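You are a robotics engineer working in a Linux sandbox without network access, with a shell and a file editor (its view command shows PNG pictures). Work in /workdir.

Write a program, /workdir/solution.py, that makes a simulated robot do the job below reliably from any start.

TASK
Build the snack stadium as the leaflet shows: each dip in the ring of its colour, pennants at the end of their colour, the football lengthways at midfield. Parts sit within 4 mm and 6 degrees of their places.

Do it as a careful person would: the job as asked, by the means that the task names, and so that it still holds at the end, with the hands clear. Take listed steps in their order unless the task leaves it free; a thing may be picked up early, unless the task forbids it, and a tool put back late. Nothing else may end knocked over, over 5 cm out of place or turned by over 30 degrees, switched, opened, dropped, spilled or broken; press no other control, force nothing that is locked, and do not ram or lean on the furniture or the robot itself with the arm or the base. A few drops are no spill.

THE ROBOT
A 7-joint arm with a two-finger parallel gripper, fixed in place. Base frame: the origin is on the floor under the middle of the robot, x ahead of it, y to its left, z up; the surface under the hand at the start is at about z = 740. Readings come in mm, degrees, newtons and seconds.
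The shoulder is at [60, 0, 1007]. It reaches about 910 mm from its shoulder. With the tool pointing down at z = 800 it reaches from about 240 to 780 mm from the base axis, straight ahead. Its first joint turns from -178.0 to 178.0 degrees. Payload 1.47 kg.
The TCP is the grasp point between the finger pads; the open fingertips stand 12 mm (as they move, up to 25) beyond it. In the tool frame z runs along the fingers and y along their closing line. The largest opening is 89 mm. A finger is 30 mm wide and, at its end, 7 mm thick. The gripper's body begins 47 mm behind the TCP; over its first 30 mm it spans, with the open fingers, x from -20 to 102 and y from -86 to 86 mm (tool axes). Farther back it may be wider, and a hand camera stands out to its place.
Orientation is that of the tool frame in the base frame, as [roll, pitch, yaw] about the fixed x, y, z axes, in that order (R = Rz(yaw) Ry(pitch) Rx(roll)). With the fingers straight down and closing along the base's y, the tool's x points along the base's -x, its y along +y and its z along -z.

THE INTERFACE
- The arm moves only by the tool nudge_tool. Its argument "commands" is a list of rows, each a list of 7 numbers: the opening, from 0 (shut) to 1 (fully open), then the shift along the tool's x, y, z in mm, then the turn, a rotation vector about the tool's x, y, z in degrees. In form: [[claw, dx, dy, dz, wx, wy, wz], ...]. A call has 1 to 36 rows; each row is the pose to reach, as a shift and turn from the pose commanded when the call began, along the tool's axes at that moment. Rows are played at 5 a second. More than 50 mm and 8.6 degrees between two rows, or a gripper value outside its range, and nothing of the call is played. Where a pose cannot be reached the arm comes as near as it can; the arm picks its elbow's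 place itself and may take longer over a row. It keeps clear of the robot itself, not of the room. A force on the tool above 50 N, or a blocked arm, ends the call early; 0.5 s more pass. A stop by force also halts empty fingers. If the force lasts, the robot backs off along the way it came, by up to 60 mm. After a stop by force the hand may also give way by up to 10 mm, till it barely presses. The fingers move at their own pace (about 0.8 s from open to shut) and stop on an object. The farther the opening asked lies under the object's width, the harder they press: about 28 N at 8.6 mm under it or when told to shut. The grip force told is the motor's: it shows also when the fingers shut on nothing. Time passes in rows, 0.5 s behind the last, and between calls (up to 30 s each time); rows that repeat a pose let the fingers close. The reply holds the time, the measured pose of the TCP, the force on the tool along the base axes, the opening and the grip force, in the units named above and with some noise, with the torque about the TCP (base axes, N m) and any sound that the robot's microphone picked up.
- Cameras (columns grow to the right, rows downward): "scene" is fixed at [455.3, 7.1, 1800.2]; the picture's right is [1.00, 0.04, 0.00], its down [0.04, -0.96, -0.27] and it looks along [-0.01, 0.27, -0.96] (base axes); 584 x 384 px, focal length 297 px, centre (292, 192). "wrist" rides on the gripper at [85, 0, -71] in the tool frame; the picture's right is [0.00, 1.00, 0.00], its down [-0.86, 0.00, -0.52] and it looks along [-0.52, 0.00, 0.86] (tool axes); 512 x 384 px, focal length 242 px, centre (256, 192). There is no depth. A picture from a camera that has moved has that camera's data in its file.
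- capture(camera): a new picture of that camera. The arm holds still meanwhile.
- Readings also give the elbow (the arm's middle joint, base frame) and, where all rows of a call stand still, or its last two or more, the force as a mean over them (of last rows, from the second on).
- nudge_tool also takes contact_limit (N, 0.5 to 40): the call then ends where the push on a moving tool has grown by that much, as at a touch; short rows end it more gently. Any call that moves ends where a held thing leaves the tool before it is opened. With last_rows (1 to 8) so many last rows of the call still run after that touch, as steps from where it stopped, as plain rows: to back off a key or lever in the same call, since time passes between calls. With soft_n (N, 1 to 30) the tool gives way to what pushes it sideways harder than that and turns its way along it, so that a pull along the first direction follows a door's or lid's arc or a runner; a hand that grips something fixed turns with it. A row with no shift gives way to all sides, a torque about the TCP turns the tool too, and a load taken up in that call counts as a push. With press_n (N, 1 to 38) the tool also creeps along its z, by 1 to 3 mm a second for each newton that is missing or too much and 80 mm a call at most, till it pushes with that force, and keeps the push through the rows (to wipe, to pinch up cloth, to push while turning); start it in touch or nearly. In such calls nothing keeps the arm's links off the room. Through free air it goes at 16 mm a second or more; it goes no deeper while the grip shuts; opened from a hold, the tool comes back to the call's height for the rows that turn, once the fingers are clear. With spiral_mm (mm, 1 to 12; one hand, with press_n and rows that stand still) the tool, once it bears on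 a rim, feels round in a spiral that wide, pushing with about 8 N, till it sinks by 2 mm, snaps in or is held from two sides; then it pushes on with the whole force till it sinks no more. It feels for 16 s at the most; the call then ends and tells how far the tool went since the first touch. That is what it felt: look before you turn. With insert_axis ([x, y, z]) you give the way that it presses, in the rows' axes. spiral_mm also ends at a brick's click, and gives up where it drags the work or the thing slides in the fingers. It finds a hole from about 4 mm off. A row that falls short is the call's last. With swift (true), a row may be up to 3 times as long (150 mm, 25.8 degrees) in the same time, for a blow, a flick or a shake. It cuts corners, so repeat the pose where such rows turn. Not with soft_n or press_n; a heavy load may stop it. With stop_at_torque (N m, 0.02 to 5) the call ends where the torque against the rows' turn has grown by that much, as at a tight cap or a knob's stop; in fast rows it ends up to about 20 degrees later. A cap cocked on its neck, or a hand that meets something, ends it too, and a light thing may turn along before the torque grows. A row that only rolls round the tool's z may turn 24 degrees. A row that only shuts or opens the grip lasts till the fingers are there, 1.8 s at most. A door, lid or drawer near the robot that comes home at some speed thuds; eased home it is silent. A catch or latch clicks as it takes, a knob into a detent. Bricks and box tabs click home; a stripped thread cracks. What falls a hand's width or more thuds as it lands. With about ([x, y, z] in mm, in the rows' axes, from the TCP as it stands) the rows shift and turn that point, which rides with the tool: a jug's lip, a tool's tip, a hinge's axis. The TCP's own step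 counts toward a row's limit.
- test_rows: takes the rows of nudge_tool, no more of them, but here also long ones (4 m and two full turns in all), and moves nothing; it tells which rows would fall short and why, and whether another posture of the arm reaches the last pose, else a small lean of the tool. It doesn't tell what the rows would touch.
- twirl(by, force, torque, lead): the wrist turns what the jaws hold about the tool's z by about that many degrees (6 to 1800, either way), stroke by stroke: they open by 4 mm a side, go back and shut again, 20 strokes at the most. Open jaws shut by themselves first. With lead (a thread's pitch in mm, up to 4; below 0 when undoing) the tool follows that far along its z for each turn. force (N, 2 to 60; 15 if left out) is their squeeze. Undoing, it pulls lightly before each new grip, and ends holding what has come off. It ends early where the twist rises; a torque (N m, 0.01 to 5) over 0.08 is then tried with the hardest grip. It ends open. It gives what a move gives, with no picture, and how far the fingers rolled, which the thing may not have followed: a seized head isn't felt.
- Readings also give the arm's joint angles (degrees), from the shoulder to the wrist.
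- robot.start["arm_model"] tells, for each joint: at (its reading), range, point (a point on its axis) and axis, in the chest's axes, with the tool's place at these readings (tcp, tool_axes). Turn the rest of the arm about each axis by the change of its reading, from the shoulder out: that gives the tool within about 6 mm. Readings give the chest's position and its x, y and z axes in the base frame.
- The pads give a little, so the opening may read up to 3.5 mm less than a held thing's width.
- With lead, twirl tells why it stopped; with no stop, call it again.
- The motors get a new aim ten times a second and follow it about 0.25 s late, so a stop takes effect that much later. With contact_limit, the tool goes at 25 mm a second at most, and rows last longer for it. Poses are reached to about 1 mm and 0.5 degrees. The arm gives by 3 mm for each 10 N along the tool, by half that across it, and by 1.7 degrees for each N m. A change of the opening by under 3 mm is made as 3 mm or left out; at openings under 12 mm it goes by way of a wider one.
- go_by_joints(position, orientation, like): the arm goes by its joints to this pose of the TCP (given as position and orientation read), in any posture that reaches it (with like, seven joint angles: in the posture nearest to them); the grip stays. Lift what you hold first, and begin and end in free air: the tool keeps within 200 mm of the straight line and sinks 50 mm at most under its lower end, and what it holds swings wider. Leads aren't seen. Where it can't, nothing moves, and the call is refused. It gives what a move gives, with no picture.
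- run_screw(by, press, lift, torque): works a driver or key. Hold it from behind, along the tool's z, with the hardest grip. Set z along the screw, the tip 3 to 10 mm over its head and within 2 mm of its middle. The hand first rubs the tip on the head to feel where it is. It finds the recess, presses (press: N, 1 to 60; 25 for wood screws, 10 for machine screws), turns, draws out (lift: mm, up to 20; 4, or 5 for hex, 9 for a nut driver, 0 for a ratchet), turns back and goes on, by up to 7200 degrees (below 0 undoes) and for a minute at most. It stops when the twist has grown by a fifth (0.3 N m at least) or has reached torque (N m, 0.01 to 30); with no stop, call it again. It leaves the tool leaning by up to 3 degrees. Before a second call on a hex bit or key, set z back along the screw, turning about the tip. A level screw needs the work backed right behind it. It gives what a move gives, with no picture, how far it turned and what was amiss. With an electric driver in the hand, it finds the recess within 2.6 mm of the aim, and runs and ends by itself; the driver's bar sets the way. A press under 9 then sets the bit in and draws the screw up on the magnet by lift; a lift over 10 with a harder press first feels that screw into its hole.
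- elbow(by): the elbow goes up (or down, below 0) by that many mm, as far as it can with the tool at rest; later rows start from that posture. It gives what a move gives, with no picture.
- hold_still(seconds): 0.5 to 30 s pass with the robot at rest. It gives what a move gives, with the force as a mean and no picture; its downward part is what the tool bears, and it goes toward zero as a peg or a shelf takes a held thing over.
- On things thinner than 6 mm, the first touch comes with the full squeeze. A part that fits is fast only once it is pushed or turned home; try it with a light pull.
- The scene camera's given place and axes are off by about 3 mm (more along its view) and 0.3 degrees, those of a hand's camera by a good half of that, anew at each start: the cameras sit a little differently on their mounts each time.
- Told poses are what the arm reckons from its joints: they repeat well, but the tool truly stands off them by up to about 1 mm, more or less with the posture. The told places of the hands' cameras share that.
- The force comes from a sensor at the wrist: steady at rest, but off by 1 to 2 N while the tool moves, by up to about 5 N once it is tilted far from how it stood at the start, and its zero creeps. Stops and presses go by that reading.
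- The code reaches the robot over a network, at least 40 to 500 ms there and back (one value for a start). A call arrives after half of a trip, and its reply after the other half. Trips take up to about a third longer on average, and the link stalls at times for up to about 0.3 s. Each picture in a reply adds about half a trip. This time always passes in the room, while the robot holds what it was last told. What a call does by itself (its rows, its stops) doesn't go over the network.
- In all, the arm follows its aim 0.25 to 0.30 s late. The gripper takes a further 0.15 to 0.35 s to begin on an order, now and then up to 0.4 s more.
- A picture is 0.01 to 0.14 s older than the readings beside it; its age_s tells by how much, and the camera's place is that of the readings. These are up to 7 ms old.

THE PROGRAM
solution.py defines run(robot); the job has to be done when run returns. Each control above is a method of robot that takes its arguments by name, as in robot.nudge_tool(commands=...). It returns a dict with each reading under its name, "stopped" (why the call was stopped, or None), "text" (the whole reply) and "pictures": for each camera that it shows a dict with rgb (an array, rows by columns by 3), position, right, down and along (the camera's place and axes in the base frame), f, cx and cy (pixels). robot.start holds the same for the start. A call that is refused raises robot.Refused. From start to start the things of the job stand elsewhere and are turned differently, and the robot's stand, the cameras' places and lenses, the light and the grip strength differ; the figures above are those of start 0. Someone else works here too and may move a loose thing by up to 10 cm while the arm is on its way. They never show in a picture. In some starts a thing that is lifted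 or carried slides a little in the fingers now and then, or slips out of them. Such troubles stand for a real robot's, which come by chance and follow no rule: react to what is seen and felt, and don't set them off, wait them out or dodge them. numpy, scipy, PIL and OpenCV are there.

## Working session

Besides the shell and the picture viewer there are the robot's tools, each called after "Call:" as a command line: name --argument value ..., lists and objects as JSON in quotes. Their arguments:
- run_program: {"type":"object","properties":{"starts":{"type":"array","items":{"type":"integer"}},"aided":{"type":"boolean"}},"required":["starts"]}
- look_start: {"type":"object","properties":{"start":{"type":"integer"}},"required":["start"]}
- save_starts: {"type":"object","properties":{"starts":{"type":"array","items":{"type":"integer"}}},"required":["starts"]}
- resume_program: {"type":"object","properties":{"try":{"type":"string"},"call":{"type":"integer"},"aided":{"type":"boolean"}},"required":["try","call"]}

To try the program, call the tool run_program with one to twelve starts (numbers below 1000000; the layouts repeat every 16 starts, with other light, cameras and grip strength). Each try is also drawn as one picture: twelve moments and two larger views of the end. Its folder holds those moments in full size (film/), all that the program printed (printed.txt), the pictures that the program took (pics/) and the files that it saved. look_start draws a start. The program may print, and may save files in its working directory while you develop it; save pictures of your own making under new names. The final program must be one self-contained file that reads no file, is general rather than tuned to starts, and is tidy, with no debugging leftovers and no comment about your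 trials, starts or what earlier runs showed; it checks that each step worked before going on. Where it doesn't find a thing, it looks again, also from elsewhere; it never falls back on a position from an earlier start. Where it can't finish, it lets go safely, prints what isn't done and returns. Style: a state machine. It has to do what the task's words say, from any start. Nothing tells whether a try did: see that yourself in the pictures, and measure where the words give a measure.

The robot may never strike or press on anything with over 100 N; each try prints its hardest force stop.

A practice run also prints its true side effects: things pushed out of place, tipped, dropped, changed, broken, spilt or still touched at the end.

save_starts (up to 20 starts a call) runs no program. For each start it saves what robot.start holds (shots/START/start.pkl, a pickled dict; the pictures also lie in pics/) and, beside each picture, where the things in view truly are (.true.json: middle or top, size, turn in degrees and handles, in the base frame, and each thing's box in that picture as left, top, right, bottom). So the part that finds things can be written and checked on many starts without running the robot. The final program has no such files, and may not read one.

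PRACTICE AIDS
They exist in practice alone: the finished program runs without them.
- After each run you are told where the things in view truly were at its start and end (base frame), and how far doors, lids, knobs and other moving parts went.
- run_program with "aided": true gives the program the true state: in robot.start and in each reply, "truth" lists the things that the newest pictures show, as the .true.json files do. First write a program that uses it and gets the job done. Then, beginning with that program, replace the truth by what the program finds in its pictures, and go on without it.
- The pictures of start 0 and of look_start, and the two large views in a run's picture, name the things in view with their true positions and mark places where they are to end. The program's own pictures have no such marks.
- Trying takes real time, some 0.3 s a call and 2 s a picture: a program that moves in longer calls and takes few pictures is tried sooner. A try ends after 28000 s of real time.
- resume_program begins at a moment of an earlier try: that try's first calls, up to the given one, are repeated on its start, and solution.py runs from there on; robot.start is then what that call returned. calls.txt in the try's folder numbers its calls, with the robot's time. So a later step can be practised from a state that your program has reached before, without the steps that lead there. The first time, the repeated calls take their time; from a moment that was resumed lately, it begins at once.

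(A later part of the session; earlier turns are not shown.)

```bash
cd /workdir; cat src/h_job.py
```

```text
# ---------------------------------------------------------------- the job

OVER_ALL, CARRY_HEIGHT = 128.0, 40.0
ALL_ROUND = ((-100, (-5, 10)), (-45, (55, 42, -5)), (0, (-5, 10, 35)), (45, (55, 42, -5)), (100, (-5, 10)))
FROM_ABOVE = tuple((spin, (20, 35, 0)) for spin in (-100, -35, 35, 100))
MOST_ATTEMPTS = 8
MOST_MISHAPS = 20
MOST_DRAGS, DRAG_PUSH = 6, 6.0


class State(Enum):
    SURVEY = auto()
    CALIBRATE = auto()
    LOCATE = auto()
    CHOOSE = auto()
    UNWIND = auto()
    SEARCH = auto()
    EXAMINE = auto()
    FREE = auto()
    APPROACH = auto()
    GRASP = auto()
    CARRY = auto()
    ALIGN = auto()
    INSERT = auto()
    RELEASE = auto()
    VERIFY = auto()
    RECOVER = auto()
    SET_DOWN = auto()
    INSPECT = auto()
    FINISH = auto()
    END = auto()


class Job:
    def __init__(self, robot):
        self.arm = Arm(robot)
        self.slots = leaflet_steps()
        scene = told_camera(robot.start["pictures"]["scene"])
        middle = apply(scene, (0, 0, (NOMINAL_TABLE - scene[2, 3]) / scene[2, 2]))
        self.world = World(self.slots, middle)
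        self.plan = self.drag = self.held = self.source = self.home = None
        self.surveys = self.searches = self.inspections = self.mishaps = self.tries = self.dragged = 0
        self.calibrated, self.pictures, self.failed_picks, self.lain = False, [], [], []

    def work(self, state=State.UNWIND):
        while state is not State.END:
            try:
                state = getattr(self, state.name.lower())()
            except Exception as reason:
                print("Interrupted in {}: {}".format(state.name, reason))
                self.mishaps += 1
                if state in (State.APPROACH, State.GRASP):
                    self.failed_picks.append(self.pick_pose())
                state = State.RECOVER if self.mishaps < MOST_MISHAPS else State.FINISH if self.mishaps < MOST_MISHAPS + 3 else State.END
        self.report()

    # ---- helpers

    @property
    def at_home(self):
        return self.home is not None and max(gap(self.arm.aim, self.home)) < 10

    def open_slots(self):
        return [slot for slot in self.slots if not any(thing.slot is slot for thing in self.world.things)]

    def bulk(self):
        """Points on the hand and on what it holds, in the tool frame."""
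        points = hand_shape(round(max(self.arm.claw, self.arm.opening))).skin
        return points if self.held is None else np.r_[points, apply(self.held, self.plan.thing.shape.skin)]

    def terrain(self):
        return self.world.terrain(*([] if self.held is None else [self.plan.thing]))

    def headroom(self):
        """How high over the table to move: low with a load, unless something stands unseen."""
        return OVER_ALL if self.held is None or self.world.lost() else CARRY_HEIGHT

    def margin(self):
        return 8 + (0 if self.held is None else self.plan.thing.kind.sag)

    def above(self, T, terrain):
        """The pose, raised till hand and load are over everything."""
        points = apply(T, self.bulk())
        return raised(T, max(0, terrain.rise(points)[-1] + self.margin(), self.world.table + self.headroom() - points[:, 2].min()))

    def way_to(self, goal, over=None):
        terrain, lowest = self.terrain(), self.world.table + (over or self.headroom())
        return self.arm.route(self.arm.aim, self.above(goal, terrain), terrain, self.bulk(), lowest, self.margin(), 42 if self.held is None else 25)

    def travel(self, goal, over=None):
        self.arm.settle(self.way_to(goal, over))

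    def lower(self, goal, touch=5):
        """Go straight to the goal where nothing should be in the way."""
        if self.arm.play(straight(self.arm.aim, goal, 12), touch):
            raise Interrupted("something is in the way")
        self.arm.settle([goal])

    def view(self, point, spin, tilt, distance):
        """A tool pose from which the wrist camera sees the point clear of the fingers."""
        heading = bearing(point - self.arm.shoulder) + spin
        tool = flat(*point, heading) @ FLIP @ turn("y", tilt)
        return tool @ shift(*-self.arm.told_mount[:3, 3] - distance * unit(np.array([-0.4, 0, 0.92])))

    def look_around(self, point, distance, views=ALL_ROUND):
        """Pictures of the point from those of the views that the arm can take."""
        arm, pictures = self.arm, []
        arm.set_jaws(FULL_OPENING)
        for spin, tilts in sorted(views, reverse=bool(arm.polar(arm.aim)[3] > 0)):
            for tilt in tilts:
                way = self.way_to(self.view(point, spin, tilt, distance))
                if arm.slack(way[-1]) > 5 and arm.wrist_room(way[-1]) > 0 and arm.reaches(way):
                    arm.settle(way)
                    pictures.append(arm.look())
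                    break
        return pictures

    def watch(self, picture, point):
        """Check the board and the loose things around the point; what is gone becomes lost."""
        for thing in self.world.things:
            wanted = thing.at is not None and thing.base is None and thing.kind is not LEAFLET
            if wanted and not (self.held is not None and thing is self.plan.thing):
                near = norm(apply(thing.at, thing.shape.corners)[:, :2] - point[:2], axis=1).min() < 170
                if near and (thing is self.plan.thing or not self.world.unmoved(thing, [picture])):
                    if self.world.confirm(thing, [picture]) is False:
                        thing.lose()

    def pick_pose(self, plan=None):
        plan = plan or self.plan
        return plan.thing.seen @ plan.pick.turned @ plan.grip.tool @ plan.pick.lean

    def options(self, things, slots):
        """Plans in the order in which to try them: a part that has tumbled comes first, and what has been tried late."""
        arm, world = self.arm, self.world

        def cost(plan):
            failed = sum(max(gap(T, self.pick_pose(plan))) < 10 for T in self.failed_picks)
            futile = 0 if plan.rest is None else sum(plan.thing.shape.unlike(T, plan.rest) < 25 for T in self.lain + [plan.thing.at])
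            return plan.cost + 3 * plan.slot.attempts + 6 * failed + 10 * futile

        def ranked(*sources):
            return sorted(chain(*sources), key=cost)

        seats = {thing: [slot for slot in slots if slot.kind is thing.kind] for thing in things}
        for thing in things:
            if thing.tumbled:
                yield from ranked(plans(arm, world, thing, seats[thing]), islice(rightings(arm, world, thing, seats[thing]), 60))[:60]
        upright = [thing for thing in things if not thing.tumbled]
        yield from ranked(*(plans(arm, world, thing, seats[thing]) for thing in upright))[:25]
        for thing in upright:
            yield from ranked(islice(rightings(arm, world, thing, seats[thing]), 30))

    def feasible(self):
        """Whether the hand gets round the part at both ends of the plan, and the arm can follow."""
        arm, world, plan = self.arm, self.world, self.plan
        terrain, shape = world.terrain(plan.thing), plan.thing.shape
        pick, place = self.pick_pose(), self.target() @ plan.grip.tool
        if plan.grip.makeshift or plan.thing.tumbled:
            plan.pick.back = drawn_back(terrain, shape, plan.thing.at, pick, plan.pick.opening)
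        if plan.grip.makeshift:
            plan.place.back = drawn_back(terrain, shape, self.target(), place, plan.place.opening)
        if plan.pick.back is None or plan.place.back is None:
            return False
        hand, lowest = hand_shape(round(plan.pick.opening)).skin, world.table + OVER_ALL
        return arm.reaches(arm.route(arm.aim, pick, terrain, hand, lowest) + arm.route(pick, place, terrain, hand, lowest))

    def built_in(self, kind, point):
        """The part of this kind that sits nearest to the point."""
        placed = [thing for thing in self.world.things if thing.kind is kind and thing.slot]
        return min(placed, key=lambda thing: norm(thing.at[:2, 3] - point[:2]))

    def bearers(self):
        """The parts that are to take the held one."""
        kind, seat = self.plan.slot.kind, self.world.board.at @ self.plan.slot.seat
        if kind in WALLS:
            return [self.built_in(TOWER, apply(seat, (x, 0, 0))) for x in (-130, 130)]
        if kind is SCOREBOARD:
            return [self.built_in(LONG_WALL, seat[:3, 3])]
        return [self.built_in(TOWER, seat[:3, 3])] if kind in PENNANTS.values() else []

    def target(self):
        """Where the held part is to end, going by where its bearers really stand."""
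        if self.plan.rest is not None:
            return self.plan.rest @ self.plan.place.turned
        kind, seat = self.plan.slot.kind, self.world.board.at @ self.plan.slot.seat
        bearers = [inv(seat) @ thing.at for thing in self.bearers()]
        if kind in WALLS:
            a, b = (min(apply(T, circle(11, TOWER_HEIGHT, n=4)), key=lambda p: abs(p[0])) for T in bearers)
            seat = seat @ flat(*(a + b)[:2] / 2, 0, bearing(b - a))
        elif kind is SCOREBOARD:
            seat = seat @ shift(0, apply(bearers[0], (0, 0, WALL_HEIGHT))[1], 0)
        elif bearers:
            seat = seat @ shift(*apply(bearers[0], (0, 0, TOWER_HEIGHT))[:2], 0)
        return seat @ self.plan.place.turned

    def place_pose(self, height=0.0):
        return raised(self.target(), height) @ inv(self.held)

    def misplacement(self, thing, slot):
        """How far (mm, degrees) the thing's middle is from where it should be."""
        seat, middle = self.world.board.at @ slot.seat, thing.shape.middle
        turns = thing.kind.turns if thing.kind.period else [turn("z", bearing((inv(seat) @ thing.at)[:3, 0]))]
        return min((gap(seat @ turned @ middle, thing.at @ middle) for turned in turns), key=lambda errors: errors[1])

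    def book(self, thing):
        """Count the thing as built in if it sits in an open seat."""
        for slot in self.open_slots():
            distance, angle = self.misplacement(thing, slot)
            if slot.kind is thing.kind and distance < thing.kind.tolerance and angle < 4:
                thing.put(thing.at, self.world.board)
                thing.slot = slot

    def gripping(self):
        return abs(self.arm.opening - self.plan.grip.width) < 3 + 1.5 * self.plan.grip.makeshift

    def check_grip(self):
        if not self.gripping():
            raise Interrupted("the {} is not in the hand".format(self.plan.thing.kind.name))

    def measure_held(self, picture):
        """Correct the part's place in the hand where it has slid or twisted. A wall, seen edge on, shows only a long slide."""
        kind, expected = self.plan.thing.kind, picture.tool @ self.held
        if kind in WALLS:
            frame = pose(apply(picture.tool, PADS), expected[:3, :3])
            found = fit(kind.shape, expected, [picture], (0.3, 1, 15, 0.1, 0.1, 1), frame=frame, reaches=(3, 2, 1.5, 1.5, 1, 1))
            slide = (inv(expected) @ found.at)[2, 3]
            if slide < -13 and not self.plan.grip.makeshift:
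                self.held = self.held @ shift(0, 0, slide + 3)
        elif self.tries == 0:
            highest = (7 if kind in DIPS.values() else 1) - (self.plan.grip.tool @ self.held)[2, 3]
            frame, sunk = shift(*expected[:3, 3]), seek(kind.shape, expected, [picture], raised(scatter(z=15), highest - 15))
            kept, slid = (fit(kind.shape, start, [picture], (0.4, 0.4, z, 0.2, 0.2, kind.wobble), frame=frame, reaches=(2.5, 1.5, 1.5))
                          for start, z in ((expected, 0.4), (sunk, 1.5)))
            has_slid = slid.support > max(kept.support + 0.08, 0.35) and abs(slid.at[2, 3] - expected[2, 3]) > 2.5
            step = untwist(inv(expected) @ (slid if has_slid else kept).at)
            self.held = self.held @ flat(0, 0, step[2] * has_slid, step[5] * (abs(step[5]) > 1.5))
        if self.plan.grip.makeshift or self.tries and kind not in WALLS:
            kept, found = (fit(kind.shape, picture.tool @ self.held, [picture], spread, frame=picture.tool @ shift(*PADS))
                           for spread in ((0.1,) * 6, (1.5, 0.4, 1.5, 1, 5, 1)))
            self.held = inv(picture.tool) @ found.at if found.support > max(0.5, kept.support + 0.03) else self.held
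        self.plan.thing.put(picture.tool @ self.held)

    def feel_for_floor(self):
        """Bring the fingertips as low beside a thin part as what it lies on allows."""
        arm = self.arm
        arm.set_jaws(self.plan.grip.width + 5)
        arm.play(straight(arm.aim, raised(arm.aim, -5), 1.5) + [raised(arm.aim, -5)] * 2, touch=2.5)
        arm.play([raised(arm.aim, 1.6)] * 3)

    def give_up_part(self):
        """Turn the plan into one that returns the held part to where it was taken from."""
        plan = self.plan
        plan.rest, plan.place, self.tries = self.source @ inv(plan.pick.turned), plan.pick, 0
        return State.CARRY

    # ---- states

    def survey(self):
        """Look the whole table over, from other places each time, for whatever is lost."""
        arm, world = self.arm, self.world
        self.surveys += 1
        offset = (0, 9, -9)[self.surveys % 3 - 1]
        side = np.sign(arm.polar(arm.aim)[0] - bearing(world.middle - arm.shoulder))
        stations = [(450, 33, 415, a) for a in (40, 13, -13, -40)] + [(640, 33, 415, a) for a in (-46, -23)]
        stations += [(805, 62, 525, -12), (640, 33, 415, 0), (805, 62, 525, 12), (640, 33, 415, 23), (640, 33, 415, 46)]
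        arm.set_jaws(FULL_OPENING)
        self.pictures = []
        for radius, tilt, distance, azimuth in stations:
            spot = flat(*arm.shoulder[:2], world.table, bearing(world.middle - arm.shoulder) + side * azimuth + offset)
            way = self.way_to(self.view(apply(spot, (radius, 0, 0)), 0, tilt, distance), over=275)
            if arm.reaches(way):
                arm.settle(way)
                self.pictures.append(arm.look())
        if not self.pictures:
            raise Interrupted("no view of the table can be reached")
        if self.calibrated:
            return State.LOCATE
        gains = white_balance(self.pictures)
        arm.gains = arm.gains * gains
        for picture in self.pictures:
            picture.image *= gains
        world.find([thing for thing in world.lost() if thing.kind in (BOARD, LEAFLET)], self.pictures, world.middle, 600)
        return State.CHOOSE if world.board.at is None else State.CALIBRATE

    def calibrate(self):
        """Learn the wrist camera's true mount and the table's plane from views of the board."""
        arm, world = self.arm, self.world
        pictures, fits = [], []
        for spin, tilt, distance in ((-130, 0, 255), (-45, 22, 225), (45, 0, 255), (130, 22, 225), (0, 10, 225)):
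            self.travel(self.view(apply(world.board.at, (0, 0, DECK)), spin, tilt, distance))
            pictures.append(arm.look())
            rough, _ = world.measure(world.board, world.board.at, pictures[-1:], (5, 5, 5, 1, 1, 2))
            fits.append(world.measure(world.board, rough.at, pictures[-1:], (5, 5, 5, 1, 1, 2))[0])
< truncated lines 294-367 >
... world.things) and world.board.at is not None:
            return State.EXAMINE
        if any(thing.last_seen is not None for thing in world.lost()):
            return State.SEARCH if self.searches < 20 else State.FINISH
        if any(thing.misses < 3 for thing in world.lost()):
            return State.SURVEY
        if world.board.at is None:
            return State.FINISH
        waiting = self.open_slots()
        if not waiting:
            return State.INSPECT
        slots = [slot for slot in waiting if slot.step == waiting[0].step and slot.attempts < MOST_ATTEMPTS]
        things = [thing for thing in world.things
                  if thing.at is not None and thing.slot is None and any(slot.kind is thing.kind for slot in slots)]
        for self.plan in self.options(things, slots):
            if self.feasible():
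                return State.APPROACH
        self.plan = None
        if any(thing.kind is slot.kind and thing.misses < 5 for thing in world.lost() for slot in slots):
            return State.SURVEY
        if not self.at_home:
            return State.UNWIND
        for self.drag in chain(*(drags(self.arm, world, thing) for thing in things if self.dragged < MOST_DRAGS)):
            if self.arm.reaches(self.way_to(self.drag.tool) + [self.drag.tool, shift(*self.drag.move) @ self.drag.tool]):
                return State.FREE
        return State.FINISH

    def unwind(self):
        """Bring the arm into its plain posture, high over the table, from where it reaches the most."""
        arm = self.arm
        self.home = arm.unpolar(np.r_[arm.polar(arm.aim)[0], 400, self.world.table + 340, 0, 0, 0])
        with suppress(Interrupted):
            arm.play(self.way_to(self.home, over=220))
        arm.straighten(self.home)
        return State.CHOOSE

    def free(self):
        """Slide a part that no grip gets at into the open; where it has come to lie remains to be examined."""
        arm, thing, tool = self.arm, self.drag.thing, self.drag.tool
        self.dragged += 1
        self.travel(tool)
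        before, present = thing.at, self.world.confirm(thing, [arm.look()]) is not False
        if present and gap(before, thing.at)[0] < 4:
            arm.set_jaws(0)
            self.lower(raised(tool, 8))
            arm.press(DRAG_PUSH, 1.5)
            thing.put(shift(*arm.wipe(self.drag.move, DRAG_PUSH)) @ thing.at)
            arm.settle(straight(arm.aim, self.above(arm.aim, self.terrain()), 15))
        thing.unsure = True
        return State.CHOOSE

    def approach(self):
        """Come down around the part in stages, and look at each whether all is still as it was."""
        arm, world, plan = self.arm, self.world, self.plan
        arm.claw, back = plan.pick.opening, shift(0, 0, -plan.pick.back)
        top = apply(plan.thing.at, plan.thing.shape.corners)[:, 2].max()
        low = top + 15 - apply(self.pick_pose() @ back, self.bulk())[:, 2].min()
        self.travel(self.pick_pose() @ back)
        if level(arm.aim) and arm.joints[5] < 10:
            raise Interrupted("the wrist would hang too low")
        for stage in [(low, back)] + [(0, back)] * bool(plan.pick.back) + [(0, np.eye(4)), None]:
            self.watch(arm.look(), plan.thing.at[:3, 3])
            if any(thing.last_seen is not None for thing in world.lost()):
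                self.failed_picks += [self.pick_pose()] * (plan.thing.at is None)
                return self.withdraw()
            if stage is not None:
                if crowding(world.terrain(plan.thing), raised(self.pick_pose(), 0.5), plan.grip, plan.pick.opening) == np.inf:
                    plan.slot.attempts += 0.25
                    return self.withdraw()
                self.lower(raised(self.pick_pose(), stage[0]) @ stage[1])
        distance, angle = gap(arm.at, self.pick_pose())
        if distance > 4 or angle > 5:
            plan.slot.attempts += 0.25
            return self.withdraw()
        return State.GRASP

    def withdraw(self):
        """Draw the open hand back out of a pick that it can't rise from."""
        depth = self.plan.pick.back + (inv(self.pick_pose()) @ self.arm.aim)[2, 3]
        if self.plan.pick.back and 1 < depth and gap(self.arm.aim, self.pick_pose())[0] < self.plan.pick.back:
            self.arm.settle(straight(self.arm.aim, self.arm.aim @ shift(0, 0, -depth), 12))
        return State.CHOOSE

    def grasp(self):
        arm, plan = self.arm, self.plan
        plan.slot.attempts += 0.5 if plan.grip.makeshift else 1
        self.source = plan.thing.at @ plan.pick.turned
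        self.lain.append(plan.thing.at)
        if plan.thing.kind in WALLS and plan.grip.width > 50:
            self.feel_for_floor()
        offset = apply(inv(arm.at), apply(self.source, plan.grip.tool[:3, 3]))
        self.held = shift(offset[0], 0, offset[2]) @ inv(plan.grip.tool)
        arm.set_jaws(max(0, plan.grip.width - plan.thing.kind.squeeze))
        self.check_grip()
        self.tries = 0
        offset = (inv(self.target()) @ self.source)[:3, 3]
        seated = plan.rest is None and norm(offset[:2]) < 3 and offset[2] < plan.thing.kind.entry - 3
        if seated and plan.thing.kind in (GOAL, TOWER, *WALLS):
            return State.INSERT
        if arm.play(straight(arm.aim, raised(arm.aim, 30), 10), touch=5):
            self.failed_picks.append(self.pick_pose())
            self.give_up_part()
            return State.SET_DOWN
        self.check_grip()
        return State.CARRY

    def carry(self):
        self.travel(self.place_pose())
        self.check_grip()
        return State.ALIGN if self.plan.rest is None else State.SET_DOWN

    def align(self):
        """Measure part and seat in one picture, first from high up and then from just over the seat."""
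        arm, world, kind = self.arm, self.world, self.plan.thing.kind
        for height in (kind.entry + (30 if kind in WALLS else 12), None):
            picture = arm.look()
            self.measure_held(picture)
            if world.confirm(world.board, [picture]) is False:
                return self.give_up_part()
            for thing in self.bearers():
                world.confirm(thing, [picture])
            if height is not None:
                self.lower(self.place_pose(height))
                self.check_grip()
        return State.INSERT

    def start_wall(self):
        """Feed the end under the camera into its slot, push it home there, and tip the other end into its own.

        An end that lands on its tower shows in the torque, and the wall's place in the hand is corrected by it.
        """
        arm, kind, seat = self.arm, self.plan.thing.kind, self.target()
        half = kind.shape.corners[:, 0].max()

        def tool(near, far, along, end=1, sway=0.0):
            pitch, yaw = np.degrees(np.array([far - near, end * sway]) / (2 * half))
            wall = seat @ shift(along, sway / 2, kind.entry + (near + far) / 2) @ turn("z", yaw) @ turn("y", pitch)
            return wall @ inv(self.held)

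        stages = [((16, 30, -2), (-6, 8, -2), 1), ((-6, 8, 0.5), (-6, -6, 1.1), -1), ((-6, -6, 0.3), (-14, -14, 0.3), -1)]
        arm.settle(straight(arm.aim, tool(*stages[0][0]), 5))
        free = np.r_[arm.force, arm.torque]
        sways = min(1 + 0.3 * self.tries, 2.2) * np.sin(np.arange(26) * np.pi / 3) * (np.arange(26) < 18)
        for start, goal, end in stages:
            way = [tool(*place, end, sway) for place, sway in zip(np.linspace(start, goal, len(sways)), sways)]
            jammed = arm.play(straight(arm.aim, way[0], 1) + way + way[-1:], touch=7)
            force, torque = (np.r_[arm.force, arm.torque] - free).reshape(2, 3) @ seat[:3, :3]
            if jammed:
                self.held = self.held @ shift(2, 0, 0)
                return False
            if abs(torque[1]) > 0.2 and force[2] > 1.3:
                end = -np.sign(torque[1])
                corner, pads = apply(inv(seat) @ arm.at @ self.held, (end * half, 0, 0)), apply(inv(self.held), PADS)
                pivot = np.degrees((corner[2] - kind.entry + 0.5) / (corner[0] - pads[0]))
                self.held = self.held @ about(pads, turn("y", pivot)) @ shift(2.5 * end, 0, 0)
                return False
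        return True

    def height_over(self, seat):
        return (self.arm.at @ self.held - seat)[2, 3]

    def entered(self, seat, depth):
        """Whether the held part is over the seat and lower than depth."""
        x, y, z = (inv(seat) @ self.arm.at @ self.held)[:3, 3]
        return z < depth and np.hypot(x, y) < 8

    def feel_in(self, seat, entry):
        """Set the part down lightly on spots ever farther round the aim, till it sinks in. An early touch shows that it has slid."""
        arm = self.arm
        heading = bearing(np.cross(UP, arm.aim[:3, 1]))
        for k in [0, *range(6 * self.tries - 5, 6 * self.tries + 1)]:
            spot = apply(turn("z", heading), apply(turn("z", 137.5 * k), (np.sqrt(k), 0, 0)) * (1.1, 0.75, 0))
            lifted = raised(arm.aim, max(0, entry + 6 - self.height_over(seat)))
            arm.settle(straight(arm.aim, lifted, 5) + straight(lifted, shift(*spot) @ raised(seat, entry + 6) @ inv(self.held), 5))
            arm.press(6, 2)
            self.check_grip()
            if self.height_over(seat) < entry - 4:
                return self.entered(seat, entry)
            if self.height_over(seat) > entry + 1.5:
                self.held = inv(arm.at) @ raised(arm.at @ self.held, entry - self.height_over(seat))
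        return False

    def press_home(self, seat):
        for newtons in (8, 12, 18):
            self.arm.press(newtons, 1.5 + max(0, self.height_over(seat)) / 14)
            self.check_grip()
            if self.height_over(seat) < 3:
                break
        self.arm.press(3, 1.6)

    def insert(self):
        """Put the part into its seat; where it won't go in, lift it and aim anew."""
        arm, kind, seat = self.arm, self.plan.thing.kind, self.target()
        self.tries += 1
        if kind.entry < 10:
            arm.play(straight(arm.aim, self.place_pose(-2), 6), kind.press)
            arm.rest()
            self.check_grip()
        elif self.entered(seat, kind.entry) or (self.start_wall() if kind in WALLS else self.feel_in(seat, kind.entry)):
            self.press_home(seat)
        if self.entered(seat, np.clip(kind.entry - 5, 2.5, 24)):
            return State.RELEASE
        if arm.play(straight(arm.aim, raised(arm.aim, kind.entry + 22 - self.height_over(seat)), 8), touch=5 + arm.force[2].clip(0)):
            return State.RELEASE
        return State.ALIGN if self.tries < 5 else self.give_up_part()

    def let_go(self):
        """Open the hand and draw it up clear of the part."""
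        arm, thing, stance = self.arm, self.plan.thing, self.plan.place
        thing.put(arm.at @ self.held, unsure=True)
        self.held = None
        arm.set_jaws(stance.opening)
        top, clear = apply(thing.at, thing.shape.corners)[:, 2].max(), arm.aim @ shift(0, 0, -stance.back)
        arm.settle(straight(arm.aim, clear, 10) + straight(clear, raised(clear, max(0, top + 30 - apply(clear, self.bulk())[:, 2].min())), 15))

    def release(self):
        self.let_go()
        return State.VERIFY

    def verify(self):
        """Look whether the part stands where it should, or else where it was let go; if not, it remains to be examined."""
        world, thing = self.world, self.plan.thing
        picture = self.arm.look()
        world.confirm(world.board, [picture])
        found, paint = world.measure(thing, self.target(), [picture], (2, 2, 0.5, 0.3, 0.3, 3))
        if found.support < 0.7:
            other = world.measure(thing, thing.at, [picture], (2, 2, 2, 0.3, 0.3, 3))
            found, paint = other if other[0].support > found.support + 0.15 else (found, paint)
        if found.support > (0.75 if thing.kind in WALLS or paint < 0.25 else 0.6):
            thing.put(found.at, world.board)
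            self.book(thing)
        return State.CHOOSE

    def set_down(self):
        """Lower the held part onto its resting place till it is borne."""
        arm, rest = self.arm, self.target()
        for height in (35, 10):
            self.measure_held(arm.look())
            if self.height_over(rest) > height and arm.play(straight(arm.aim, self.place_pose(height), 12) + [self.place_pose(height)] * 3, 4):
                break
        else:
            arm.play(straight(arm.aim, self.place_pose(-5), 3), 2.5)
        if self.height_over(rest) > 5 and rest[2, 2] > 0.99:
            self.press_home(rest)
        self.let_go()
        return State.CHOOSE

    def recover(self):
        """Back away upward, and carry on with the part if it is still in the hand."""
        arm = self.arm
        arm.rest()
        if self.held is not None and not self.gripping():
            self.plan.thing.put(arm.at @ self.held)
            self.plan.thing.lose()
            self.held = None
            arm.set_jaws(self.plan.pick.opening)
        if self.held is None and self.plan is not None and self.plan.thing.seen is not None:
            self.withdraw()
        arm.settle(straight(arm.aim, self.above(arm.aim, self.terrain()), 15))
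        if self.held is None:
            return State.CHOOSE
        self.tries += 1
        return State.CARRY if self.tries < 3 else self.give_up_part()

    def inspect(self):
        """Look the finished stadium over from all sides; a part that seems out of place is examined and done again."""
        world = self.world
        self.inspections += 1
        pictures = self.look_around(apply(world.board.at, (0, 0, DECK)), 330, FROM_ABOVE)
        world.confirm(world.board, pictures)
        for thing in world.things:
            if thing.slot:
                found, paint = world.measure(thing, thing.at, pictures, (2, 2, 1, 0.3, 0.3, 3))
                thing.put(found.at, world.board)
                distance, angle = self.misplacement(thing, thing.slot)
                if found.count > 40 and found.support < (0.35 if paint > 0.3 else 0.5) or distance > 1.4 * thing.kind.tolerance or angle > 5.5:
                    thing.slot, thing.unsure = None, True
        return State.CHOOSE if self.open_slots() and self.inspections < 3 else State.FINISH

    def finish(self):
        """Put down what is still in the hand, and lift the hand clear."""
        arm = self.arm
        if self.held is not None:
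            lowest = apply(arm.aim, self.bulk())[:, 2].min()
            arm.play(straight(arm.aim, raised(arm.aim, self.world.table - lowest), 6), 3)
            self.let_go()
        arm.settle(straight(arm.aim, self.above(arm.aim, self.terrain())))
        return State.END

    def report(self):
        for slot in self.open_slots():
            print("Not done:", slot)
        if not self.open_slots():
            print("The snack stadium is built.")


def run(robot):
    Job(robot).work()
```

```bash
cd /workdir; sed -n 290,370p src/h_job.py; cat src/g_plan.py
```

```text
            self.travel(self.view(apply(world.board.at, (0, 0, DECK)), spin, tilt, distance))
            pictures.append(arm.look())
            rough, _ = world.measure(world.board, world.board.at, pictures[-1:], (5, 5, 5, 1, 1, 2))
            fits.append(world.measure(world.board, rough.at, pictures[-1:], (5, 5, 5, 1, 1, 2))[0])
            if fits[-1].support < 0.5:
                self.world = World(self.slots, world.middle)
                return State.CHOOSE
        arm.mount, world.ground = calibrate(pictures, fits)
        world.board.put(world.ground)
        self.pictures += pictures
        for picture in self.pictures:
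            picture.camera = picture.camera @ arm.mount
        self.calibrated = True
        return State.LOCATE

    def locate(self):
        """Find in the survey's pictures whatever is lost."""
        world = self.world
        for thing in world.things:
            if thing.at is not None and thing.base is None and world.confirm(thing, self.pictures) is False:
                thing.lose()
        world.find(world.lost(), self.pictures, world.middle, 600)
        for thing in world.lost():
            thing.misses += 1
            if thing.kind.grips and world.board.at is not None and (self.lain or thing.misses > 2):
                found = world.hunt(thing, self.pictures, world.middle, 250)
                if found is not None:
                    thing.put(found, unsure=True)
        return State.CHOOSE

    def search(self):
        """Look for a lost thing around where it was, standing or lying."""
        world = self.world
        self.searches += 1
        thing = next(thing for thing in world.lost() if thing.last_seen is not None)
        point = np.r_[thing.centre[:2], world.table]
        pictures = self.look_around(point, 330)
        before, thing.last_seen = thing.last_seen, None
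        if not pictures:
            return State.CHOOSE
        world.find(world.lost(), pictures, point, 150 + norm(thing.shape.corners, axis=1).max())
        for spread in (70, 170) if thing.kind.grips else ():
            found = world.hunt(thing, pictures, point, spread, before if thing.at is None else thing.at)
            if found is not None:
                thing.put(found, unsure=True)
                break
        return State.CHOOSE

    def examine(self):
        """Look closely, also at its ends, how a part lies that was found again or put down by the way."""
        world = self.world
        thing = next(thing for thing in world.things if thing.unsure)
        views, heading = list(ALL_ROUND), bearing(thing.at[:3, 2]) - bearing(thing.centre - self.arm.shoulder)
        for spin in (wrap(heading), wrap(heading + 180)) if thing.tumbled and thing.kind is TOWER else ():
            views.append((spin, (-20, -8)) if abs(spin) < 110 else (wrap(spin + 180), (64, 52)))
        pictures = self.look_around(thing.centre, 300 if thing.kind in WALLS else 240, views)
        found, paint = world.measure(thing, thing.at, pictures, (2, 2, 2, 0.3, 0.3, 3))
        off = min(self.misplacement(thing, slot)[0] for slot in self.slots if slot.kind is thing.kind)
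        clear, fair = found.support > 0.65, found.support > 0.42 and paint > 0.3
        seated = clear and off < 8 or fair and off < thing.kind.tolerance
        at = found.at if seated else world.hunt(thing, pictures, thing.centre, 25, thing.at)
        if at is None and fair and off < 8:
            at = found.at
        if at is None:
            thing.lose()
        else:
            thing.put(at)
            self.book(thing)
        return State.CHOOSE

    def choose(self):
        """Take the next open seat of the leaflet's first unfinished step, and a part and grip for it; failing that, a part to free."""
        world = self.world
        if self.arm.wound and not self.at_home:
            return State.UNWIND
        if not self.calibrated:
            return State.SURVEY if self.surveys < 4 else State.FINISH
        if any(thing.unsure for thing in world.things) and world.board.at is not None:
            return State.EXAMINE
        if any(thing.last_seen is not None for thing in world.lost()):
            return State.SEARCH if self.searches < 20 else State.FINISH
# ---------------------------------------------------------------- choosing a grip

FACINGS = [turn("y", angle) @ turn("z", spin) for angle in range(0, 360, 15) for spin in (0, 180)]


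@dataclass
class Stance:
    """How the hand stands to a thing: which of the thing's like sides it faces, its lean, and its opening."""
    cost: float
    turned: np.ndarray
    lean: np.ndarray
    opening: float
    back: float = 0             # how far the open hand has to draw back along its fingers before it can rise


@dataclass
class Plan:
    cost: float
    thing: Thing
    slot: Slot
    grip: Grip
    pick: Stance
    place: Stance
    rest: np.ndarray = None     # where the part is to be put down, if not in its seat


def level(tool):
    return tool[2, 2] > -0.1


def hand_rise(terrain, tool, opening):
    """How far the hand would have to rise to keep each margin. A level hand is only used with the wrist bulging upward."""
    points = apply(tool, hand_shape(round(opening)).skin)
    if level(tool):
        points[-len(WRIST):, 2] = points[-len(WRIST):, 2].clip(tool[2, 3] - 55)
    return terrain.rise(points)


def crowding(terrain, tool, grip, opening):
    """The cost of having the hand here, both open and shut; infinite where it would touch something."""
    rise = np.max([hand_rise(terrain, tool, w) for w in (opening, grip.width)], 0)
    return np.inf if rise[0] > 0 else 4.0 * (rise[1] > 0) + 1.0 * (rise[2] > 0)


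def slant(tool):
    """The cost of holding the hand this far from upright."""
    degrees = np.degrees(np.arccos(np.clip(-tool[2, 2], -1, 1)))
    return 0.004 * max(0, degrees - 35) ** 2 if degrees < 94 else np.inf


def stances(arm, terrain, at, turns, grip, leans=(0,)):
    """The two best ways to have this grip on a thing at this pose, which may be turned in any of these ways."""
    options = []
    for turned in turns:
        for angle in leans if slant(at @ turned @ grip.tool) < np.inf else ():
            lean = about(PADS, turn("x", angle))
            tool = at @ turned @ grip.tool @ lean
            slack = min(arm.slack(tool), arm.slack(shift(0, 0, 130) @ tool))
            if level(tool) and tool[:2, 2] @ unit(tool[:2, 3] - arm.shoulder[:2]) > 0.45:
                break
            if slack < 8:
                continue
            _, radius, _, spin, *_ = arm.polar(tool)
            if abs(spin) < 170 and arm.wrist_room(tool) > -40:
                cost = slant(tool) + 0.6 * abs(angle) + 0.08 * max(0, 35 - slack) + 0.05 * max(0, -arm.wrist_room(tool))
                cost += 0.004 * abs(spin) + 0.08 * max(0, abs(spin) - np.interp(radius, [200, 320], [40, 125]))
                openings = [min(grip.width + room + 0.6 * abs(angle), FULL_OPENING) for room in (20, 14, 9)]
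                options.append(min((Stance(cost + 0.8 * i + crowding(terrain, tool, grip, opening), turned, lean, opening)
                                    for i, opening in enumerate(openings)), key=lambda stance: stance.cost))
            break
    return sorted((stance for stance in options if stance.cost < np.inf), key=lambda stance: stance.cost)[:2]


def grazes(shape, held, opening, margin):
    """Whether the hand comes this near to a part that stands so in the tool frame."""
    return hand_shape(round(opening)).depth(apply(held, shape.skin)).max() > -margin


def drawn_back(terrain, shape, at, tool, opening):
    """How far the open hand has to draw back along its fingers before it can rise clear of the part; None if it can't."""
    for back in range(0, 90, 8):
        T = tool @ shift(0, 0, -back)
        if grazes(shape, inv(T) @ at, opening, 1) or hand_rise(terrain, T, opening)[0] > 0:
            return None
        if not any(grazes(shape, inv(raised(T, mm)) @ at, opening, 3) for mm in range(8, 200, 6)):
            return back
    return None


def plans(arm, world, thing, slots):
    """Ways to take the thing to one of the slots with one of its own grips."""
    terrain, kind = world.terrain(thing), thing.kind
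    for grip in kind.grips:
        picks = stances(arm, terrain, thing.at, kind.turns, grip, (0, 4, -4, 8, -8, 12, -12, 16, -16))
        for slot in slots if picks else ():
            for pick, place in product(picks, stances(arm, terrain, world.board.at @ slot.seat, kind.turns, grip)):
                yield Plan(grip.cost + pick.cost + place.cost, thing, slot, grip, pick, place)


def makeshift_grips(terrain, kind, lying):
    """Every pinch from every side, with as much of the pads on the part as the fingertips' room allows."""
    for turned, pinch in product(kind.turns, kind.pinches):
        at, tip = lying @ turned, fingertip(pinch.width)
        slope, tips = abs((at @ pinch.line)[2, 1]), lattice([-15, 15], np.outer((1, -1), pinch.width / 2 + np.array([0, 7])).ravel(), [tip])
        for facing in FACINGS if slope < 0.65 else ():
            rising, skew = (at @ pinch.line @ facing)[2, :3], pinch.skew * facing[2, :3] * np.sign(facing[2, 2])
            for share in (0, 0.4, 0.65, 0.8, 0.9) if rising[2] < -0.25 else ():
                tool = pinch.line @ facing @ shift(*skew) @ shift(15 * share * np.clip(4 * rising[0], -1, 1), 0, 11 * (1 - share) - tip)
                if terrain.rise(apply(at @ tool, tips))[0] <= 0:
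                    yield turned, Grip(tool, pinch.width, pinch.cost + 10 * slope + 4 * share, True)


def perches(arm, world, terrain, kind, slots):
    """A wall can be laid across a tower's top, where a level hand gets at both its faces beside the tower."""
    onward = sorted(((grip.cost + place.cost, grip) for grip, slot in product(kind.grips, slots) if abs(grip.tool[0, 3]) > 26
                     for place in stances(arm, terrain, world.board.at @ slot.seat, kind.turns, grip)[:1]), key=lambda pair: pair[0])
    distinct = list({grip: cost for cost, grip in reversed(onward)}.items())[:-9:-1]
    for _, lying in ON_FACE:
        places = []
        for (x, y), yaw, along in product(CORNERS, range(0, 360, 18), (10, -10)):
            at = world.board.at @ flat(x, y, DECK + TOWER_HEIGHT + 4, yaw) @ shift(along, 0, 0) @ lying @ inv(kind.shape.middle)
            if terrain.rise(apply(raised(at, 2), kind.shape.skin))[0] <= 0:
                costs = (cost + pick.cost for grip, cost in distinct for pick in stances(arm, terrain, at, kind.turns, grip))
                places += [(0.7 * cost, at, None) for cost in islice(costs, 1)]
        yield 0, places


def resting_places(arm, world, terrain, kind, slots):
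    """Groups of (cost, pose, slot) in which a part may be put down; each comes with the regrips that it leaves to do."""
    if kind in WALLS:
        yield from perches(arm, world, terrain, kind, slots)
    if kind in PENNANTS.values():
        yield 0, [(3.0 * bool(yaw), world.board.at @ slot.seat @ turn("z", yaw), slot) for slot in slots for yaw in range(0, 360, 20)]
    spots = world.free_spots(terrain, arm.shoulder)
    for regrips, lying in kind.rests:
        lying = lying @ inv(kind.shape.middle)
        poses = [(cost, world.level(flat(*spot, 0, yaw), -apply(lying, kind.shape.corners)[:, 2].min()) @ lying)
                 for cost, spot in spots for yaw in range(0, 360, 30)]
        yield regrips, [(cost + 4 * max(0, at[:2, 2] @ unit(at[:2, 3] - arm.shoulder[:2])), at, None) for cost, at in poses]


def rightings(arm, world, thing, slots):
    """Ways to take a part that lies anyhow, and to put it down so that it is nearer to standing; the likeliest come first."""
    terrain, kind, freshest = world.terrain(thing), thing.kind, min(slots, key=lambda slot: slot.attempts)
    groups = [(regrips, [place for place in places if terrain.rise(apply(raised(place[1], 2), kind.shape.skin))[0] <= 0 or place[2]])
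              for regrips, places in resting_places(arm, world, terrain, kind, slots)]
    options = [(8 + 12 * regrips + grip.cost + 5 * abs((places[0][1] @ grip.tool)[2, 1]), turned, grip, places)
               for turned, grip in makeshift_grips(terrain, kind, thing.at) for regrips, places in groups if places]
    options = [(cost + slant(thing.at @ turned @ grip.tool) + slant(places[0][1] @ grip.tool), cost, turned, grip, places)
               for cost, turned, grip, places in options]
    for guess, cost, turned, grip, places in sorted(options, key=lambda option: option[0]):
        lowest = apply(places[0][1] @ grip.tool, hand_shape(round(grip.width)).corners)[:, 2].min()
        picks = stances(arm, terrain, thing.at, [turned], grip) if guess < np.inf and lowest > world.table + 1 else []
        from_camera = norm(apply(inv(grip.tool), kind.shape.skin) - arm.told_mount[:3, 3], axis=1).min()
        if picks and from_camera > 22 and not grazes(kind.shape, inv(grip.tool), grip.width + 4, 0.5):
            found = []
            for extra, at, slot in places:
                seat = at if slot is None else world.board.at @ slot.seat
                found += [Plan(cost + picks[0].cost + extra + place.cost, thing, slot or freshest, grip, picks[0], place, None if slot else at)
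                          for place in stances(arm, terrain, seat, [inv(seat) @ at], grip)]
            yield from sorted(found, key=lambda plan: plan.cost)[:3]


# ---------------------------------------------------------------- freeing a part that no grip gets at

@dataclass
class Drag:
    thing: Thing
    tool: np.ndarray            # the shut fingertips on top of the part
    move: np.ndarray


def escapes(arm, world, thing, spots):
    """Level moves that take the part past everything; those come first that end with room around its spots and in easy reach."""
    heights = apply(thing.at, thing.shape.corners)[:, 2]
    others = np.concatenate([apply(at, shape.skin) for shape, at in world.bodies(thing)])
    others = others[(others[:, 2] > heights.min() + 2) & (norm(others[:, :2] - thing.centre[:2], axis=1) < 450)]
    beside, towering = others[others[:, 2] < heights.max() + 2], others[::4]

    def clear(move):
        on_table = world.inland(thing.centre + move) > min(0, world.inland(thing.centre) - 15)
        return on_table and thing.shape.depth(apply(inv(thing.at), beside - move)).max(initial=0) < 1.5

    def cost(move):
        apart = norm(towering[:, :2] - (spots + move)[:, None, :2], axis=2)
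        room = (apart - 0.7 * (towering[:, 2] - heights.min()).clip(0, 80)).min(1, initial=55)
        remote = max(0, abs(norm((thing.centre + move - arm.shoulder)[:2]) - 470) - 70)
        return 0.04 * norm(move) + 0.15 * remote - (room.max() + room.mean()) / 2

    headings = bearing(thing.at[:3, np.argmin(abs(thing.at[2, :3]))]) + np.arange(0, 360, 5)
    rays = [list(takewhile(clear, np.outer(range(8, 260, 8), turn("z", heading)[:3, 0]))) for heading in headings]
    return sorted((move for ray in rays for move in ray[:0:-2]), key=cost)


def fingertips_on(arm, world, thing, spots):
    """Tool poses with the shut fingertips on the part's top over these spots; the upright ones near its middle come first."""
    own, tools = Terrain([(thing.shape, thing.at)], world.middle, world.table), []
    for spot, spin, tilt, lean in product(spots, range(-120, 121, 20), (0, 15, 30), (0, 12, -12, 24, -24)):
        tool = flat(*spot, bearing(spot - arm.shoulder) + spin) @ FLIP @ turn("y", tilt) @ turn("x", lean)
        tool = tool @ shift(15 * np.sign(tilt), 0, -fingertip(0))
        cost = 0.05 * norm(spot - thing.centre) + 0.01 * abs(spin) + 0.2 * tilt + 0.1 * abs(lean)
        tools.append((cost, raised(tool, hand_rise(own, tool, 0)[0] - Terrain.MARGINS[0])))
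    return [tool for _, tool in sorted(tools, key=lambda pair: pair[0])]


def drags(arm, world, thing):
    """Ways to slide a low part over the table or the board, with the fingertips pressed on it, to where it can be gripped."""
    heights = apply(thing.at, thing.shape.corners)[:, 2] - world.table
    if heights.min() > DECK + 2 or np.ptp(heights) > 45:
        return
    terrain, kind, tested = world.terrain(thing), thing.kind, []

    def fits(tool, margin):
        return arm.slack(raised(tool, 100)) > 10 and arm.wrist_room(tool) > -20 and hand_rise(terrain, tool, 0)[margin] <= 0

    def graspable(at):
        return any(stances(arm, terrain, at, [turned], grip) for turned, grip in makeshift_grips(terrain, kind, at))

    spots = apply(thing.at, np.unique([pinch.line[:3, 3].round() for pinch in kind.pinches], axis=0))
    tools = [(tool, margin) for margin, tool in product((1, 0), fingertips_on(arm, world, thing, spots)) if fits(tool, margin)]
    for move in escapes(arm, world, thing, spots) if tools else ():
        if len(tested) < 40 and all(norm(move - other) > 15 for other in tested):
            tested.append(move)
            way = [shift(*move * share) for share in np.linspace(1, 0, int(norm(move) / 6) + 2)]
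            tool = next((tool for tool, margin in tools if all(fits(step @ tool, margin) for step in way)), None)
            if tool is not None and graspable(way[0] @ thing.at):
                yield Drag(thing, tool, move)
```

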